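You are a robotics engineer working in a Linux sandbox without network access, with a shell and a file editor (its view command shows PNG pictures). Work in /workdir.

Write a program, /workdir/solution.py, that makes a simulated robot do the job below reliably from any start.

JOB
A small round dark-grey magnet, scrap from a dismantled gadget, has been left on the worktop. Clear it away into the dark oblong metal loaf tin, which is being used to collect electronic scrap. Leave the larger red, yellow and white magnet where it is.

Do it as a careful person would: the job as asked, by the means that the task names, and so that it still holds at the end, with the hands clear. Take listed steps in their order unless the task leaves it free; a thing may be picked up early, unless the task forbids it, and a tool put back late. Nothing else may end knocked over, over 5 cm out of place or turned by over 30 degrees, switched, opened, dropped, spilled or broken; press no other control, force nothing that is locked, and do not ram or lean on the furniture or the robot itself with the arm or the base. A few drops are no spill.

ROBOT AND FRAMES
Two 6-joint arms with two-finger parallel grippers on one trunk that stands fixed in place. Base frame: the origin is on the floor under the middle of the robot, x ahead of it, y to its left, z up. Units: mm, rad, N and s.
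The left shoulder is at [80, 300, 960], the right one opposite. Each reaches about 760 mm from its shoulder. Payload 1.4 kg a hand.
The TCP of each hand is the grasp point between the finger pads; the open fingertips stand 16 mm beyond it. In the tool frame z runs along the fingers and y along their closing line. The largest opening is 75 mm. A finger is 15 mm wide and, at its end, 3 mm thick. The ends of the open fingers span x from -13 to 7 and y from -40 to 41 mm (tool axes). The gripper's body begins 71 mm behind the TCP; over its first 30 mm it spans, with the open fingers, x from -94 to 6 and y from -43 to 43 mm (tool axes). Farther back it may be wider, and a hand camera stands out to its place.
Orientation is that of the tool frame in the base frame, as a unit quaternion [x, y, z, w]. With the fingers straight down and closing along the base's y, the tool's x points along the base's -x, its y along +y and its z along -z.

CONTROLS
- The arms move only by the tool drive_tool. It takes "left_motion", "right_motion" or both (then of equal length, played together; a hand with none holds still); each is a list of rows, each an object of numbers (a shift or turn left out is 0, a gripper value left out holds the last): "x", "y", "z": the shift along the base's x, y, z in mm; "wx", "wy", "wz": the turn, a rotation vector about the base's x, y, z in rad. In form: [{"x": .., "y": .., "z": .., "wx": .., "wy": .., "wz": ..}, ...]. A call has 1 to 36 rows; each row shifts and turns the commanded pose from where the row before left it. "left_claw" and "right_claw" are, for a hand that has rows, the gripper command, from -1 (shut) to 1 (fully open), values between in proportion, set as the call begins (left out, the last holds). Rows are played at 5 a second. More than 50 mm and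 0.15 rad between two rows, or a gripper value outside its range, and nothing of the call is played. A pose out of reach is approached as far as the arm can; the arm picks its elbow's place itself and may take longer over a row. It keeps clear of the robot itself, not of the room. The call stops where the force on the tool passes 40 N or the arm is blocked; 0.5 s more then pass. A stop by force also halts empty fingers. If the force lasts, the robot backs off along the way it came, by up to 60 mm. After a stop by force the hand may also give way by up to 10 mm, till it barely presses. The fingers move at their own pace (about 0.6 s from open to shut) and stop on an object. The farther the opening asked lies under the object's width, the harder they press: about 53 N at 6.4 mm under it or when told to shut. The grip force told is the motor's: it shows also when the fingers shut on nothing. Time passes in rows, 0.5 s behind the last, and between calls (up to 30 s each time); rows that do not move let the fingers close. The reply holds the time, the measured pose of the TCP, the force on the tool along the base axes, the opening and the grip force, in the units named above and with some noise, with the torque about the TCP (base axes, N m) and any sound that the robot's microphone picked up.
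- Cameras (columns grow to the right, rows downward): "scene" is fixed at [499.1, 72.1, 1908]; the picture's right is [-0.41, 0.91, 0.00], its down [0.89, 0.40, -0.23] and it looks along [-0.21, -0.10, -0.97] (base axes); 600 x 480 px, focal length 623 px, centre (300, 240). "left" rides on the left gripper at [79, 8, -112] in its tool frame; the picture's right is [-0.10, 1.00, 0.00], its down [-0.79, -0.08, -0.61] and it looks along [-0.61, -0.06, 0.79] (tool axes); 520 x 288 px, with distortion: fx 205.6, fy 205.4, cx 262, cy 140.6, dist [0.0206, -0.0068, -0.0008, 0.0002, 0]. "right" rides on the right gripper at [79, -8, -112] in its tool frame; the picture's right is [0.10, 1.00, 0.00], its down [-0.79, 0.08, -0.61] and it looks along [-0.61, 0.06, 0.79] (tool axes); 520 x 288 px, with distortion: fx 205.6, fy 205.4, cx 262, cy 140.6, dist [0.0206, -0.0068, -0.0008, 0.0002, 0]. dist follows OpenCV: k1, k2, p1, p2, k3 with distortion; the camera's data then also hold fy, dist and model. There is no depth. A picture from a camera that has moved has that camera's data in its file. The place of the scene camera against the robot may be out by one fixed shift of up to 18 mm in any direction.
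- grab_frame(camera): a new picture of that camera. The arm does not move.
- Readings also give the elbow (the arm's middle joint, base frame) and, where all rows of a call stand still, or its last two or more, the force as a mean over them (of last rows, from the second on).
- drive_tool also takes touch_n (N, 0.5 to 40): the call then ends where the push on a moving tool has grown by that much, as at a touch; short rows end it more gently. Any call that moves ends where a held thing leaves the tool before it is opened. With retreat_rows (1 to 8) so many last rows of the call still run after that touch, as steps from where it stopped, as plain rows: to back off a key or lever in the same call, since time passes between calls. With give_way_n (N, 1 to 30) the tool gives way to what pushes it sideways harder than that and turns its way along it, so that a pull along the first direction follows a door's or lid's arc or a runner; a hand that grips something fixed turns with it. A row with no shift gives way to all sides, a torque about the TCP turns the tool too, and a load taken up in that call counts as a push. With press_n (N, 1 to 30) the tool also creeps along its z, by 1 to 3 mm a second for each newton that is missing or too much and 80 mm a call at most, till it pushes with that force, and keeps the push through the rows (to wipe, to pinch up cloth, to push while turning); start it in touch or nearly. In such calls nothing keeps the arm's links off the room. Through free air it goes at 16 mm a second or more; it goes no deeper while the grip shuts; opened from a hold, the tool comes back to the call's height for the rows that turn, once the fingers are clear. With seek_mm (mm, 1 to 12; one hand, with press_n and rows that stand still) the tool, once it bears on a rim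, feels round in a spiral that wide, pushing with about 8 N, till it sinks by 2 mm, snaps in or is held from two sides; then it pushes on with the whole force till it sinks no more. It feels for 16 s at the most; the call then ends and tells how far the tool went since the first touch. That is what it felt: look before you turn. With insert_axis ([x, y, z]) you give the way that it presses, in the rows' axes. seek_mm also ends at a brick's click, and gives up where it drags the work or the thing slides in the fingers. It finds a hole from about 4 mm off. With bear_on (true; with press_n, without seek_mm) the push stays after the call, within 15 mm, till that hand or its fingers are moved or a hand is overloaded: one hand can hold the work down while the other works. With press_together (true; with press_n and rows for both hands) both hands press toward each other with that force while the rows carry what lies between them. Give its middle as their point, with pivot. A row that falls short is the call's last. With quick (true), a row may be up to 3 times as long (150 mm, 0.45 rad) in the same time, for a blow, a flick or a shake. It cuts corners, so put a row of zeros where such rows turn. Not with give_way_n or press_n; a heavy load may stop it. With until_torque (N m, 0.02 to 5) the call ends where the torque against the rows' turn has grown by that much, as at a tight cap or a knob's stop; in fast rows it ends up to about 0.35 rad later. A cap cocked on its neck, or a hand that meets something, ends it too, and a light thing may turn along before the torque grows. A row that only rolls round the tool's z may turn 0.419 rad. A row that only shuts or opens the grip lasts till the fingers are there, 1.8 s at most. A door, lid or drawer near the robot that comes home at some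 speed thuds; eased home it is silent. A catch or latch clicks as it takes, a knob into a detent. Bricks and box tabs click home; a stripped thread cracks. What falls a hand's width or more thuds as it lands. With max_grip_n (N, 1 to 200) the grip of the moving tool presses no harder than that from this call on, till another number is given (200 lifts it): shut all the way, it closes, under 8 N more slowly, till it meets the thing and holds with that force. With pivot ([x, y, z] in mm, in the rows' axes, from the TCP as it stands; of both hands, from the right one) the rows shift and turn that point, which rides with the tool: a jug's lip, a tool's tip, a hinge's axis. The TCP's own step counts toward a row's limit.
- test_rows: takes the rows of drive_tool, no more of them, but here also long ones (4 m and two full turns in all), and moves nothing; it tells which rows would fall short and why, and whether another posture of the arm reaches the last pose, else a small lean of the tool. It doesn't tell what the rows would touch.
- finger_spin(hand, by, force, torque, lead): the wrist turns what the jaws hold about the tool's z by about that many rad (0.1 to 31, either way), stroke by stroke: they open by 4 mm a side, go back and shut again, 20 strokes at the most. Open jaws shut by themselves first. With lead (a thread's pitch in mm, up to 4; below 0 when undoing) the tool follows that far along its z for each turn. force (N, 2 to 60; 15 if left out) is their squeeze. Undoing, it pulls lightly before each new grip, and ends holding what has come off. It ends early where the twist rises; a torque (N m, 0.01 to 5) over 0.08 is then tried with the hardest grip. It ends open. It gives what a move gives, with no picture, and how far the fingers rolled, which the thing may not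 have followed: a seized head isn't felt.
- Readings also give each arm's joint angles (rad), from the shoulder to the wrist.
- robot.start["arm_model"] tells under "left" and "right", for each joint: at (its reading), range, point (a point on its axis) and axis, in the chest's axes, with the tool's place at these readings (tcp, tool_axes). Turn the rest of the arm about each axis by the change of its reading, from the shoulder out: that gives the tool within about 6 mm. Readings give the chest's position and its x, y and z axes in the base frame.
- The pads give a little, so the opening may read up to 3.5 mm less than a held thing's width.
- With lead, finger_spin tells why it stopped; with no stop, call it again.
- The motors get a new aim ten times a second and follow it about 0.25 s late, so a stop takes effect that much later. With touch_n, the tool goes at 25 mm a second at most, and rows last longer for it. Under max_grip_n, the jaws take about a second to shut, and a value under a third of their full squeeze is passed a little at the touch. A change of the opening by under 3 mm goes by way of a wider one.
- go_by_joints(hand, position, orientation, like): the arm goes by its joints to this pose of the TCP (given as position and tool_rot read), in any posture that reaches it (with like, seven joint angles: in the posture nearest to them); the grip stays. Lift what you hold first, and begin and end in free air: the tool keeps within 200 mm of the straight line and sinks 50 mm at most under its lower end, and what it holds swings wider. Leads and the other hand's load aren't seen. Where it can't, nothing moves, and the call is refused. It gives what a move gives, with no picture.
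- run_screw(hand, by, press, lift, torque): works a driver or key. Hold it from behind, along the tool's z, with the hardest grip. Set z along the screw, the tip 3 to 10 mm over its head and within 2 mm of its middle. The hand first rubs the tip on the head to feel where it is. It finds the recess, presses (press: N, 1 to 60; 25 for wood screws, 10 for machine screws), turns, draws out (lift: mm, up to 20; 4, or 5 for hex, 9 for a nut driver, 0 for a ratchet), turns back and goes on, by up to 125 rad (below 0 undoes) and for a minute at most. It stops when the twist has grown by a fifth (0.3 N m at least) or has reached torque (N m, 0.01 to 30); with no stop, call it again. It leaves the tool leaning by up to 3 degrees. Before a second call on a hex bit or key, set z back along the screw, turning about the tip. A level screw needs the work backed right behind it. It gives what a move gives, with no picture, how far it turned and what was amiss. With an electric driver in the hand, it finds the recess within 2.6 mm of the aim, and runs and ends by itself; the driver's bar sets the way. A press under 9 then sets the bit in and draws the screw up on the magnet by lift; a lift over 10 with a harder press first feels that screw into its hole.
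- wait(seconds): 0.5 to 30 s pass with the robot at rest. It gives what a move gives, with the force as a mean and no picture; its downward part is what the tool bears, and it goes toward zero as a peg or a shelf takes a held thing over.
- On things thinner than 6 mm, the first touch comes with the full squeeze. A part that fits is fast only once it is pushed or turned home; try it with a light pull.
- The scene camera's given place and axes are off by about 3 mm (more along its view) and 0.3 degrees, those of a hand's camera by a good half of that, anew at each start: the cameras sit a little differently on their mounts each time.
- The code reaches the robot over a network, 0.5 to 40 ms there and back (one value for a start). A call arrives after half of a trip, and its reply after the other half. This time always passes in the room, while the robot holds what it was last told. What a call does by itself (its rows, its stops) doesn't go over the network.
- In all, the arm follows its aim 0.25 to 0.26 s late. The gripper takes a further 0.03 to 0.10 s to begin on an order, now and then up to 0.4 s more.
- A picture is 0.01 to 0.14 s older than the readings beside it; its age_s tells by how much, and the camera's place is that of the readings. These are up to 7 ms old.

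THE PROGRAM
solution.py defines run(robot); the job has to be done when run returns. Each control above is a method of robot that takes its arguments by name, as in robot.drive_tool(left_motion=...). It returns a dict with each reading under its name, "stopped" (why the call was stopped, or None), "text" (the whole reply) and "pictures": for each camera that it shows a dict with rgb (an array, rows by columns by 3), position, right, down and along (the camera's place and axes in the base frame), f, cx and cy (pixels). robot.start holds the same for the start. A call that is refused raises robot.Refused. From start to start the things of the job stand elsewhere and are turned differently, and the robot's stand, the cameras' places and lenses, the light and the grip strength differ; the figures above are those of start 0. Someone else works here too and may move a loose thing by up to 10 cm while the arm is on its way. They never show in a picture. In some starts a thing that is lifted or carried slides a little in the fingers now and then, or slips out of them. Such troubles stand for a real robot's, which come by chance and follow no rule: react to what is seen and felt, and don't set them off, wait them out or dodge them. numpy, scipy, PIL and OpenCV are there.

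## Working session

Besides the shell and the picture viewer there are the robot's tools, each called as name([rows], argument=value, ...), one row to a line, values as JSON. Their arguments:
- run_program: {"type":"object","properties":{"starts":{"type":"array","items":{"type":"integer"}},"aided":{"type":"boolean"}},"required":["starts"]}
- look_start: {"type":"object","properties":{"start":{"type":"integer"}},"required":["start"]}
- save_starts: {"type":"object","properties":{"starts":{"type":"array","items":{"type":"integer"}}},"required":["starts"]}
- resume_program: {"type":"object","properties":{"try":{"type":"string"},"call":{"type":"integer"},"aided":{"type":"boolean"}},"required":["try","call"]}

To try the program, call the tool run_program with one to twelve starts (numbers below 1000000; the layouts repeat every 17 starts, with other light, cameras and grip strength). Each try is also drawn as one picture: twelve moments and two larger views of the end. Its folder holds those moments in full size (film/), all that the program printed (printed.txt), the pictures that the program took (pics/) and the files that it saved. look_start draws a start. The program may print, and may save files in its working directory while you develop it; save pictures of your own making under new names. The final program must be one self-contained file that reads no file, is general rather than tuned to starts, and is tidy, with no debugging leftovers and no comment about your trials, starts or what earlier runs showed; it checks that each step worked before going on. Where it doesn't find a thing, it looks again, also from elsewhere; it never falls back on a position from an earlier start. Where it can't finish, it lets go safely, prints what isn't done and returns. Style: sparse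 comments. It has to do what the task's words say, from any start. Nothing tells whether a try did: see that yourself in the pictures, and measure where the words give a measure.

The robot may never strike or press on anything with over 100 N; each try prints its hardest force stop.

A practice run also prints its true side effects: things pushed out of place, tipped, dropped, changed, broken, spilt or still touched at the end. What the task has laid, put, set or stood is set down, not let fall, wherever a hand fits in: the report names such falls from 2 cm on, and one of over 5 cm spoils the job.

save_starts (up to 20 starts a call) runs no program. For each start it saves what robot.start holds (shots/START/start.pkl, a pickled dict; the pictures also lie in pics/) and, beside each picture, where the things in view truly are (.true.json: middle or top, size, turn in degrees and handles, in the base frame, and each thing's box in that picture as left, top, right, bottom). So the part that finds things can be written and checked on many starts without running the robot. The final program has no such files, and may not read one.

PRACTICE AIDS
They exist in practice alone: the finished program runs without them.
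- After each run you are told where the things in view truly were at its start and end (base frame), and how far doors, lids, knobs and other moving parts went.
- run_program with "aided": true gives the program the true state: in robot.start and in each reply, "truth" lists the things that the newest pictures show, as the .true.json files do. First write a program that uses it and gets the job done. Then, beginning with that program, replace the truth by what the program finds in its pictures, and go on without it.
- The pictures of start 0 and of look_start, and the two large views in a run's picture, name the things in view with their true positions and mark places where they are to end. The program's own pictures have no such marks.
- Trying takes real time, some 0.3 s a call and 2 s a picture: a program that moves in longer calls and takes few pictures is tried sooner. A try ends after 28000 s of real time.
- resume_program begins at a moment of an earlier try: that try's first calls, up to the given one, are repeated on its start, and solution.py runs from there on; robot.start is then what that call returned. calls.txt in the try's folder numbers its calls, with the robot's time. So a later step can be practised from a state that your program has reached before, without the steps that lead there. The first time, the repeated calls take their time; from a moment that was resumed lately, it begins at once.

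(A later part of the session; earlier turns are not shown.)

run_program(starts=[0,1,13], aided=true)

```text
start 0: the program ran to its end; ended at 44 s after 47 calls; force stops 0; side effects: none; picture: runs/003_start0/film.png
truly, at the start (base frame, mm): fridge magnet middle [388.0, -70.0, 916.0], turned 9.0 degrees; loaf tin middle [389.0, 141.0, 945.0], turned 90.0 degrees; dish cloth middle [499.0, 509.0, 911.0]; fridge magnet middle [500.0, -230.0, 916.0], turned -180.0 degrees; sponge middle [660.0, 210.0, 926.0]; left top drawer middle [522.0, -585.0, 761.0], slid to 0.0 (shut 0.0, open 420.0)
truly, at the end (base frame, mm): fridge magnet middle [413.0, 107.0, 920.0], turned 91.0 degrees; loaf tin middle [389.0, 141.0, 945.0], turned 90.0 degrees; dish cloth middle [499.0, 509.0, 911.0]; fridge magnet middle [500.0, -230.0, 916.0], turned -180.0 degrees; teaspoon middle [660.0, -480.0, 917.0], turned -165.0 degrees; left top drawer middle [522.0, -585.0, 761.0], slid to 0.0 (shut 0.0, open 420.0); coaster middle [660.0, -320.0, 913.0], turned -180.0 degrees
truly, parts that move: left top drawer slides from 0 (shut) to 420 (open) mm: 0 at the start, 0 to 0 on the way, 0 at the end
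se 20.9 None p [386.4 -64.4 936.9] err [ 0.3 -0.5  3. ]  F [-2.9  2.7  0.6] w 17.7 25.5 []
close2 21.8 None p [386.4 -64.5 936.9] err [ 0.  -0.1  0. ]  F [-2.5  2.1 -0.8] w 17.7 25.6 []
    truth [([390.0, -70.0, 916.0], 1)] [([389.0, 141.0, 945.0], 90.0)]
lift 23.9 None p [378.6 -55.1 955.7] err [ -0.4   1.  -11.4]  F [-0.7 -0.2 -1.8] w 17.8 21.7 []
    truth [([381.0, -61.0, 935.0], 2)] [([389.0, 141.0, 945.0], 90.0)]
lift 25.4 None p [ 362.4  -36.9 1064.6] err [ 0.4  0.2 12.5] [-0.7 -1.1  0.1] F [-3.8  4.  -3.5] w 17.8 21.8 []
    truth [([366.0, -44.0, 1045.0], 1)] [([389.0, 141.0, 945.0], 90.0)]
carry 29.1 None p [ 307.6  151.4 1049.7] err [ 2.  -4.2 -4. ] [-0.5  0.2 -0.8] F [ 0.7 -2.4  1.2] w 17.8 21.6 []
    truth [([321.0, 155.0, 1032.0], 9)] [([389.0, 141.0, 945.0], 90.0)]
app 31.1 None p [ 379.9  112.7 1038.8] err [-5.2  3.9  0.1] [0.  0.4 0.5] F [-3.2  2.2 -2.8] w 17.8 22.3 []
    truth [([393.0, 117.0, 1022.0], 9)] [([389.0, 141.0, 945.0], 90.0)]
app 32.4 None p [ 391.3  104.  1004.8] err [ 1.  -1.8  6.1] [-0.3 -0.4  0.4] F [0.4 0.4 2.3] w 17.8 22.5 []
    truth [([405.0, 109.0, 988.0], 10)] [([389.0, 141.0, 945.0], 90.0)]
app 33.8 None p [395.3 103.2 962.4] err [ 0.5  0.1 -1.3] [ 0.2 -0.  -0.1] F [-0.9 -0.1  2.7] w 17.8 22.4 []
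    truth [([409.0, 108.0, 945.0], 9)] [([389.0, 141.0, 945.0], 90.0)]
app 34.9 None p [397.9 101.7 941.5] err [ 0.5  0.1 -2.2] [ 0.2 -0.1 -0.1] F [ 1.2 -0.8  0.9] w 17.8 21.8 []
    truth [([412.0, 107.0, 924.0], 9)] [([389.0, 141.0, 945.0], 90.0)]
touch 36.3 stopped in row 4 (left hand): the force on the tool changed by as much as was asked; the commanded pose now lies on the row's line, as far along as the tool got p [399.1 101.6 938.7] err [-0.2  1.2 22. ]  F [-0.6  0.   0.1] w 17.7 21.1 []
    truth [([413.0, 107.0, 921.0], 1)] [([389.0, 141.0, 945.0], 90.0)]
open 37.5 None p [397.9 102.5 938.1] err [-1.2  0.9 -0.6]  F [-2.5  1.9 -1.2] w 31.8 0.0 []
    truth [([413.0, 107.0, 920.0], 0)] [([389.0, 141.0, 945.0], 90.0)]
lift 39.2 None p [392.6 104.9 970.7] err [-0.3  0.7 -8. ]  F [-0.7  0.9 -3. ] w 31.8 0.0 []
    truth [([413.0, 107.0, 920.0], 0)] [([389.0, 141.0, 945.0], 90.0)]
lift 40.8 None p [ 384.8  110.1 1059.7] err [1.6 0.2 6. ]  F [-1.3  2.4 -1.7] w 31.8 0.2 []
    truth [([413.0, 107.0, 920.0], 0)] [([389.0, 141.0, 945.0], 90.0)]
park 43.5 None p [ 268.1  429.7 1059.3] err [-1.9 -0.3 -0.7] [0.2 0.  0.3] F [-2.2 -4.1 -4.7] w 31.8 0.0 []
    truth [([413.0, 107.0, 920.0], 0)] [([389.0, 141.0, 945.0], 90.0)]

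start 1: the program ran to its end; ended at 43 s after 47 calls; force stops 0; side effects: none; picture: runs/003_start1/film.png
truly, at the start (base frame, mm): fridge magnet middle [582.0, -154.0, 916.0], turned 1.0 degrees; loaf tin middle [475.0, 152.0, 945.0], turned 68.0 degrees; fridge magnet middle [550.0, -230.0, 916.0], turned -180.0 degrees; dish cloth middle [549.0, 509.0, 911.0]; sponge middle [710.0, 210.0, 926.0]; coaster middle [710.0, -320.0, 913.0], turned -180.0 degrees; left top drawer middle [572.0, -585.0, 761.0], slid to 0.0 (shut 0.0, open 420.0)
truly, at the end (base frame, mm): fridge magnet middle [454.0, 94.0, 920.0], turned 52.0 degrees; loaf tin middle [475.0, 152.0, 945.0], turned 69.0 degrees; dish cloth middle [549.0, 509.0, 911.0]; fridge magnet middle [550.0, -230.0, 916.0], turned -180.0 degrees
truly, parts that move: left top drawer slides from 0 (shut) to 420 (open) mm: 0 at the start, 0 to 0 on the way, 0 at the end; kitchen scale tare button slides from 0 (shut) to 2 (open) mm: -0 at the start, -0 to -0 on the way, -0 at the end
1]  F [-7.8 -2.2 -2.6] w 50.0 0.0 []
    truth [([582.0, -154.0, 916.0], 0)] [([475.0, 152.0, 945.0], 68.0)]
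close 21.0 None p [ 577.1 -155.1  934.5] err [ 1.7  0.8 -0.6]  F [2.  0.5 0.8] w 19.1 24.1 []
close2 21.9 None p [ 577.1 -155.1  934.4] err [ 0.   0.  -0.1]  F [1.9 0.7 0.9] w 19.1 24.1 []
    truth [([583.0, -156.0, 916.0], 0)] [([475.0, 152.0, 945.0], 68.0)]
lift 23.5 None p [ 559.1 -159.7  955.2] err [  0.1   0.7 -11.8]  F [ 5.2  0.3 -0.7] w 19.1 24.0 []
    truth [([565.0, -161.0, 936.0], 2)] [([475.0, 152.0, 945.0], 68.0)]
lift 25.2 None p [ 520.6 -171.4 1060.9] err [-1.5 -0.7  8.9] [ 0.3 -1.1  0.1] F [7.4 1.2 4.3] w 19.1 24.2 []
    truth [([526.0, -173.0, 1042.0], 2)] [([475.0, 152.0, 945.0], 68.0)]
carry 28.0 None p [ 340.6  -17.6 1054.1] err [2.8 0.6 0.2] [-0.5  0.5 -0.8] F [-0.7  0.1 -0.3] w 19.1 24.1 []
    truth [([350.0, -18.0, 1035.0], 1)] [([475.0, 152.0, 945.0], 68.0)]
app 30.2 None p [ 406.1   51.3 1042.9] err [-1.2 -1.1  4. ] [ 0.8 -0.8  0.3] F [3.9 2.  3.6] w 19.1 24.5 []
    truth [([414.0, 52.0, 1023.0], 3)] [([475.0, 152.0, 945.0], 68.0)]
app 31.8 None p [421.9  67.8 998.1] err [-2.3 -1.6 -0.8] [-0.3  0.4  0.3] F [-4.  -4.2 -1.8] w 19.1 23.9 []
    truth [([429.0, 69.0, 978.0], 1)] [([475.0, 152.0, 945.0], 68.0)]
app 33.1 None p [439.7  84.7 967.3] err [0.8 0.3 3.4] [ 0.4 -0.3  0.3] F [-2.5 -2.5 -0.1] w 19.1 24.6 []
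    truth [([447.0, 86.0, 947.0], 2)] [([475.0, 152.0, 945.0], 68.0)]
app 34.3 None p [447.5  93.  942.2] err [ 0.2  0.1 -1.7] [ 0.   0.1 -0. ] F [-8.4 -8.6 -3.8] w 19.1 24.1 []
    truth [] [([475.0, 152.0, 945.0], 69.0)]
touch 35.3 stopped in row 2 (right hand): the force on the tool changed by as much as was asked; the commanded pose now lies on the row's line, as far along as the tool got p [447.2  92.8 942.9] err [-6.5 -6.6 26. ]  F [-6.4 -5.8 -2.1] w 19.1 24.4 []
    truth [] [([475.0, 152.0, 945.0], 69.0)]
open 36.4 None p [448.2  94.2 946.9] err [1.  1.4 4. ]  F [-5.9 -5.6 -2.2] w 31.7 0.0 []
    truth [] [([475.0, 152.0, 945.0], 69.0)]
lift 38.0 None p [431.8  78.3 969. ] err [-0.8  0.3 -9.9]  F [5.4 4.3 1.5] w 31.7 0.0 []
    truth [] [([475.0, 152.0, 945.0], 69.0)]
lift 39.5 None p [ 400.5   46.3 1056. ] err [-0.5  0.4  2.1]  F [-3.8 -3.9 -3.9] w 31.7 0.2 []
    truth [([454.0, 94.0, 920.0], 2)] [([475.0, 152.0, 945.0], 69.0)]
park 43.2 None p [ 269.8 -431.  1062.7] err [-0.2 -1.   2.7] [-0.4  0.1 -0.4] F [-2.5  3.7 -4. ] w 31.7 0.0 []
    truth [([454.0, 94.0, 920.0], 2)] [([475.0, 152.0, 945.0], 69.0)]

start 13: the program ran to its end; ended at 46 s after 47 calls; force stops 0; side effects: none; picture: runs/003_start13/film.png
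truly, at the start (base frame, mm): fridge magnet middle [564.0, 9.0, 916.0], turned 142.0 degrees; loaf tin middle [550.0, 110.0, 945.0], turned -180.0 degrees; dish cloth middle [549.0, 509.0, 911.0]; sponge middle [710.0, 210.0, 926.0]
truly, at the end (base frame, mm): fridge magnet middle [576.0, 49.0, 916.0], turned 142.0 degrees; loaf tin middle [550.0, 110.0, 945.0], turned -180.0 degrees; dish cloth middle [549.0, 509.0, 911.0]; fridge magnet middle [550.0, -230.0, 916.0], turned -180.0 degrees
  F [-3.1 -0.8 -0.9] w 0.1 29.4 []
    truth [([576.0, 49.0, 916.0], 0)] [([550.0, 110.0, 945.0], -180.0)]
lift 25.2 None p [544.2 -11.1 955.1] err [ -0.8  -0.4 -10.5]  F [ 0.8  0.6 -2.2] w 0.1 29.2 []
    truth [([576.0, 49.0, 916.0], 0)] [([550.0, 110.0, 945.0], -180.0)]
lift 27.0 None p [ 512.9  -28.7 1053.6] err [0.7 1.6 3. ] [ 0.1 -0.2 -0. ] F [5.3 4.  0.6] w 0.1 29.4 []
    truth [([576.0, 49.0, 916.0], 0)] [([550.0, 110.0, 945.0], -180.0)]
carry 30.0 None p [ 395.9   22.2 1057.4] err [ 0.9 -0.8  4.6] [-0.7 -0.7  0.2] F [-1.2 -2.4 -2.3] w 0.1 29.5 []
    truth [([576.0, 49.0, 916.0], 0)] [([550.0, 110.0, 945.0], -180.0)]
app 32.2 None p [ 462.9   91.  1051.6] err [-1.7  0.8 13.8] [ 0.8 -0.6  0. ] F [0.  1.4 1.7] w 0.1 29.2 []
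    truth [([576.0, 49.0, 916.0], 0)] [([550.0, 110.0, 945.0], -180.0)]
app 33.7 None p [474.9 104.  994.4] err [-2.7  1.3 -3.4] [-0.4  0.3  0.2] F [-2.7 -2.9 -0.5] w 0.1 29.2 []
    truth [([576.0, 49.0, 916.0], 0)] [([550.0, 110.0, 945.0], -180.0)]
app 35.1 None p [489.9 113.1 966. ] err [ 1.  -0.5  3.2] [ 0.3 -0.3 -0.1] F [-1.1 -0.8  0.8] w 0.1 29.2 []
    truth [([576.0, 49.0, 916.0], 0)] [([550.0, 110.0, 945.0], -180.0)]
app 36.3 None p [494.4 117.9 937.2] err [-1.  -2.  -5.6] [-0.8  0.7 -0.2] F [-3.7 -3.1 -0.1] w 0.1 28.9 []
    truth [([576.0, 49.0, 916.0], 0)] [([550.0, 110.0, 945.0], -180.0)]
touch 37.2 stopped in row 2 (right hand): the force on the tool changed by as much as was asked; the commanded pose now lies on the row's line, as far along as the tool got p [494.5 118.2 936. ] err [-5.7 -6.3 20.2]  F [1.9 2.1 0.9] w 0.1 29.2 []
    truth [([576.0, 49.0, 916.0], 0)] [([550.0, 110.0, 945.0], -180.0)]
open 38.4 None p [495.2 118.  936.1] err [ 0.7 -0.2  0.1]  F [-3.2 -3.5 -1.1] w 32.1 0.1 []
    truth [([576.0, 49.0, 916.0], 0)] [([550.0, 110.0, 945.0], -180.0)]
lift 40.3 None p [485.9 107.5 966.5] err [  1.9  -1.4 -11.3]  F [ 5.1  5.4 -0.1] w 32.1 0.0 []
    truth [([576.0, 49.0, 916.0], 0)] [([550.0, 110.0, 945.0], -180.0)]
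lift 41.8 None p [ 463.    86.8 1056.5] err [3.3 1.3 3.7]  F [-3.7 -4.8 -0.2] w 32.1 0.1 ["right hand out of reach, approached as far as the arm can: row 4 (row 4: the arm can't take that pose from this posture; short by 12.0 mm and 0.0 rad)"]
    truth [([576.0, 49.0, 916.0], 0)] [([550.0, 110.0, 945.0], -180.0)]
park 45.8 None p [ 269.1 -426.3 1055.3] err [-0.9  3.7 -4.7] [-0.7  0.8 -0. ] F [-0.8  2.  -2.6] w 32.1 0.1 []
    truth [([576.0, 49.0, 916.0], 0)] [([550.0, 110.0, 945.0], -180.0)]
```

```bash
cd /workdir; for s in 0 1 13; do echo == $s; head -28 runs/003_start$s/printed.txt | cut -c1-220; done
cat > sheet.py <<'E'
import sys,pickle,cv2,numpy as np
L=pickle.load(open(sys.argv[1]+'/log.pkl','rb'))
ims=[]
for t,s,r in L:
    for k,p in r.get('pictures',{}).items():
        if k!='scene':
            im=p['rgb'][...,::-1].copy();cv2.putText(im,t,(5,20),0,0.6,(255,255,255),2);ims.append(im)
while len(ims)%4: ims.append(ims[0]*0)
cv2.imwrite(sys.argv[2],np.vstack([np.hstack(ims[i:i+4]) for i in range(0,len(ims),4)]))
E
python3 sheet.py runs/003_start0 m0.png;python3 sheet.py runs/003_start1 m1.png;python3 sheet.py runs/003_start13 m2.png
```

```text
== 0
up 1.0 None p [ 306.5  302.6 1031.8] err [0.2 0.  1.8]  F [1.8 0.8 1.8] w 74.9 0.0 []
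park 2.5 None p [ 269.2  430.3 1057.1] err [-0.8  0.3 -2.9] [0.3 0.6 0.2] F [ 1.  -1.4 -0.5] w 74.9 0.1 []
up 3.4 None p [ 239.  -460.7 1031.2] err [ 0.6 -0.2  1.2]  F [ 1.  -0.6  1.8] w 74.8 0.1 []
park 4.9 None p [ 269.4 -431.5 1058.5] err [-0.6 -1.5 -1.5] [-0.1  0.5  0.1] F [ 0.7 -1.3  1.8] w 74.8 0.1 []
    truth [([388.0, -70.0, 916.0], 0)] [([389.0, 141.0, 945.0], 90.0)]
left [(np.float64(25.6), array([-30.,  24.,   0.]), 0.3), (np.float64(18.7), array([30., 33.,  0.]), 0.15)]
right [(np.float64(25.6), array([ 0., 27.,  0.]), 0.3), (np.float64(18.7), array([-50.,  33.,   0.]), 0.45)]
view 11.7 None p [ 333.5   -0.7 1045.2] err [2.9 1.4 3.1] [-0.8 -0.4  0.1] F [-4.5  4.2 -2.9] w 50.1 0.0 []
    truth [([388.0, -70.0, 916.0], 0)] [([389.0, 141.0, 945.0], 90.0)]
app 13.5 None p [ 369.5  -48.1 1007.4] err [-1.5 -0.9  0.3] [-0.2  0.1 -0.3] F [-4.3  5.4 -3.6] w 50.1 0.0 []
    truth [([388.0, -70.0, 916.0], 0)] [([389.0, 141.0, 945.0], 90.0)]
app 14.8 None p [378.1 -56.7 975.9] err [ 0.1 -1.7  3.8] [-0.4  0.  -0.3] F [0.  0.1 2. ] w 50.1 0.0 []
    truth [([388.0, -70.0, 916.0], 0)] [([389.0, 141.0, 945.0], 90.0)]
app 16.0 None p [382.5 -61.5 947.9] err [-0.5 -0.9  0.8] [-0.   0.1  0. ] F [0.1 1.2 2. ] w 50.1 0.2 []
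    truth [([388.0, -70.0, 916.0], 0)] [([389.0, 141.0, 945.0], 90.0)]
app 17.3 None p [385.3 -64.1 934.7] err [-1.7  1.  -0.4] [0.3 0.4 0.2] F [-1.7  1.7  0.4] w 50.1 0.1 []
touch 18.4 stopped in row 3 (left hand): the force on the tool changed by as much as was asked; the commanded pose now lies on the row's line, as far along as the tool got p [386.1 -63.9 933.9] err [-0.9  1.2 18.8]  F [-
    truth [([388.0, -70.0, 916.0], 0)] [([389.0, 141.0, 945.0], 90.0)]
close 20.9 None p [386.4 -64.4 936.9] err [ 0.3 -0.5  3. ]  F [-2.9  2.7  0.6] w 17.7 25.5 []
close2 21.8 None p [386.4 -64.5 936.9] err [ 0.  -0.1  0. ]  F [-2.5  2.1 -0.8] w 17.7 25.6 []
    truth [([390.0, -70.0, 916.0], 1)] [([389.0, 141.0, 945.0], 90.0)]
lift 23.9 None p [378.6 -55.1 955.7] err [ -0.4   1.  -11.4]  F [-0.7 -0.2 -1.8] w 17.8 21.7 []
    truth [([381.0, -61.0, 935.0], 2)] [([389.0, 141.0, 945.0], 90.0)]
lift 25.4 None p [ 362.4  -36.9 1064.6] err [ 0.4  0.2 12.5] [-0.7 -1.1  0.1] F [-3.8  4.  -3.5] w 17.8 21.8 []
    truth [([366.0, -44.0, 1045.0], 1)] [([389.0, 141.0, 945.0], 90.0)]
carry 29.1 None p [ 307.6  151.4 1049.7] err [ 2.  -4.2 -4. ] [-0.5  0.2 -0.8] F [ 0.7 -2.4  1.2] w 17.8 21.6 []
    truth [([321.0, 155.0, 1032.0], 9)] [([389.0, 141.0, 945.0], 90.0)]
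app 31.1 None p [ 379.9  112.7 1038.8] err [-5.2  3.9  0.1] [0.  0.4 0.5] F [-3.2  2.2 -2.8] w 17.8 22.3 []
== 1
up 1.8 None p [ 299.4  245.  1028.8] err [-0.5  0.4 -1.2]  F [-3.6  0.4 -3.1] w 74.9 0.1 []
park 3.7 None p [ 266.2  426.8 1058.4] err [-3.8 -3.2 -1.6] [-0.3  1.2  0.4] F [-2.4 -1.9 -3.4] w 74.9 0.0 []
up 5.4 None p [ 297.3 -245.1 1027. ] err [-2.6 -0.7 -3. ]  F [-1.3 -0.8 -2.2] w 75.0 0.0 []
park 7.3 None p [ 269.9 -429.2 1060.2] err [-0.1  0.8  0.2] [ 0.3  0.7 -0.3] F [ 0.3  0.1 -2.5] w 75.0 0.1 []
    truth [([582.0, -154.0, 916.0], 0)] [([475.0, 152.0, 945.0], 68.0)]
left [None, (np.float64(19.3), array([ 0., 33.,  0.]), 0.15)]
right [(np.float64(67.7), array([ 0., 27.,  0.]), 0.45), (np.float64(9.6), array([20., 30.,  0.]), 0.6)]
view 11.8 None p [ 477.9 -183.6 1046.5] err [-0.4 -0.6  4.5] [ 0.3 -1.7  0.6] F [-2.7 -1.5 -2. ] w 50.0 0.1 []
    truth [([582.0, -154.0, 916.0], 0)] [([475.0, 152.0, 945.0], 68.0)]
app 13.8 None p [ 543.4 -165.1 1009.4] err [1.8 0.2 2.4] [-0.  -0.2 -0.2] F [-7.5 -2.1 -3.9] w 50.0 0.1 []
    truth [([582.0, -154.0, 916.0], 0)] [([475.0, 152.0, 945.0], 68.0)]
app 15.1 None p [ 555.5 -162.   973.3] err [-1.3 -1.   1.3] [ 0.   0.2 -0.1] F [-5.3 -1.8 -0.9] w 50.0 0.1 []
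    truth [([582.0, -154.0, 916.0], 0)] [([475.0, 152.0, 945.0], 68.0)]
app 16.3 None p [ 569.5 -157.9  949. ] err [1.9 0.1 2. ] [ 0.1 -0.2 -0.1] F [-1.7 -0.5  0.2] w 50.0 0.1 []
    truth [([582.0, -154.0, 916.0], 0)] [([475.0, 152.0, 945.0], 68.0)]
app 17.6 None p [ 575.5 -155.8  932.4] err [-0.8 -0.2 -2.6] [-0.2  0.4  0.2] F [-7.9 -3.1 -1.2] w 50.0 0.1 []
touch 18.6 stopped in row 2 (right hand): the force on the tool changed by as much as was asked; the commanded pose now lies on the row's line, as far along as the tool got p [ 575.4 -155.9  935.1] err [-0.9 -0.3 20.1]  
    truth [([582.0, -154.0, 916.0], 0)] [([475.0, 152.0, 945.0], 68.0)]
close 21.0 None p [ 577.1 -155.1  934.5] err [ 1.7  0.8 -0.6]  F [2.  0.5 0.8] w 19.1 24.1 []
close2 21.9 None p [ 577.1 -155.1  934.4] err [ 0.   0.  -0.1]  F [1.9 0.7 0.9] w 19.1 24.1 []
    truth [([583.0, -156.0, 916.0], 0)] [([475.0, 152.0, 945.0], 68.0)]
lift 23.5 None p [ 559.1 -159.7  955.2] err [  0.1   0.7 -11.8]  F [ 5.2  0.3 -0.7] w 19.1 24.0 []
    truth [([565.0, -161.0, 936.0], 2)] [([475.0, 152.0, 945.0], 68.0)]
lift 25.2 None p [ 520.6 -171.4 1060.9] err [-1.5 -0.7  8.9] [ 0.3 -1.1  0.1] F [7.4 1.2 4.3] w 19.1 24.2 []
    truth [([526.0, -173.0, 1042.0], 2)] [([475.0, 152.0, 945.0], 68.0)]
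carry 28.0 None p [ 340.6  -17.6 1054.1] err [2.8 0.6 0.2] [-0.5  0.5 -0.8] F [-0.7  0.1 -0.3] w 19.1 24.1 []
    truth [([350.0, -18.0, 1035.0], 1)] [([475.0, 152.0, 945.0], 68.0)]
app 30.2 None p [ 406.1   51.3 1042.9] err [-1.2 -1.1  4. ] [ 0.8 -0.8  0.3] F [3.9 2.  3.6] w 19.1 24.5 []
== 13
up 1.8 None p [ 298.6  245.7 1028. ] err [-0.8  1.4 -2. ]  F [-2.9  0.6 -2.3] w 74.8 0.1 []
park 3.7 None p [ 267.1  428.8 1058.2] err [-2.9 -1.2 -1.8] [-0.   0.9  0.1] F [ 0.9  0.2 -1.1] w 74.8 0.0 []
up 5.4 None p [ 298.4 -246.8 1028.9] err [-0.2 -0.5 -1.1]  F [-6.  -1.1 -4.1] w 74.9 0.1 []
park 7.4 None p [ 267.8 -429.4 1059.9] err [-2.2  0.6 -0.1] [ 0.2  0.7 -0.2] F [ 1.1 -0.3  1.6] w 74.9 0.0 []
    truth [([564.0, 9.0, 916.0], 0)] [([550.0, 110.0, 945.0], -180.0)]
left [(np.float64(-6.6), array([-20.,  33.,   0.]), 0.6), (np.float64(16.3), array([-60.,  33.,   0.]), 0.3)]
right [(np.float64(20.8), array([40., 45.,  0.]), 0.45), (np.float64(6.6), array([-30.,  42.,   8.]), 0.45)]
view 12.6 None p [ 473.5  -59.6 1041.3] err [ 0.4 -6.   0.7] [ 0.3 -0.3 -0.5] F [-5.8 -1.5 -2.4] w 50.1 0.1 []
    truth [([564.0, 9.0, 916.0], 0)] [([550.0, 110.0, 945.0], -180.0)]
app 14.6 None p [ 531.6  -16.4 1009.4] err [2.  3.5 3.8] [ 0.6 -0.6  0.6] F [-5.4 -3.2 -2.4] w 50.1 0.0 []
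    truth [([564.0, 9.0, 916.0], 0)] [([550.0, 110.0, 945.0], -180.0)]
app 15.9 None p [543.3 -12.  972.5] err [ 0.2 -0.1  1.9] [-0.1  0.2  0. ] F [-5.5 -2.3 -1.6] w 50.1 0.0 []
    truth [([564.0, 9.0, 916.0], 0)] [([550.0, 110.0, 945.0], -180.0)]
app 17.1 None p [553.1  -5.6 946.6] err [0.3 0.5 1. ] [-0.   0.1  0. ] F [6.8 2.  3.1] w 50.1 0.0 []
    truth [([564.0, 9.0, 916.0], 0)] [([550.0, 110.0, 945.0], -180.0)]
app 18.4 None p [558.3  -3.4 929.1] err [-2.2 -1.9 -4.5] [-0.3  0.8  0.1] F [-7.9 -4.  -0.7] w 50.1 0.1 []
touch 19.4 stopped in row 2 (right hand): the force on the tool changed by as much as was asked; the commanded pose now lies on the row's line, as far along as the tool got p [559.2  -3.6 928.9] err [-1.3 -2.1 15.3]  F [
    truth [([564.0, 9.0, 916.0], 0)] [([550.0, 110.0, 945.0], -180.0)]
close 22.5 None p [558.6  -3.7 927.7] err [-0.6 -0.1 -1.2]  F [-1.4 -1.9 -1.1] w 0.1 29.2 []
close2 23.5 None p [558.6  -3.7 927.8] err [0.  0.  0.1]  F [-3.1 -0.8 -0.9] w 0.1 29.4 []
    truth [([576.0, 49.0, 916.0], 0)] [([550.0, 110.0, 945.0], -180.0)]
lift 25.2 None p [544.2 -11.1 955.1] err [ -0.8  -0.4 -10.5]  F [ 0.8  0.6 -2.2] w 0.1 29.2 []
    truth [([576.0, 49.0, 916.0], 0)] [([550.0, 110.0, 945.0], -180.0)]
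lift 27.0 None p [ 512.9  -28.7 1053.6] err [0.7 1.6 3. ] [ 0.1 -0.2 -0. ] F [5.3 4.  0.6] w 0.1 29.4 []
    truth [([576.0, 49.0, 916.0], 0)] [([550.0, 110.0, 945.0], -180.0)]
carry 30.0 None p [ 395.9   22.2 1057.4] err [ 0.9 -0.8  4.6] [-0.7 -0.7  0.2] F [-1.2 -2.4 -2.3] w 0.1 29.5 []
    truth [([576.0, 49.0, 916.0], 0)] [([550.0, 110.0, 945.0], -180.0)]
app 32.2 None p [ 462.9   91.  1051.6] err [-1.7  0.8 13.8] [ 0.8 -0.6  0. ] F [0.  1.4 1.7] w 0.1 29.2 []
```

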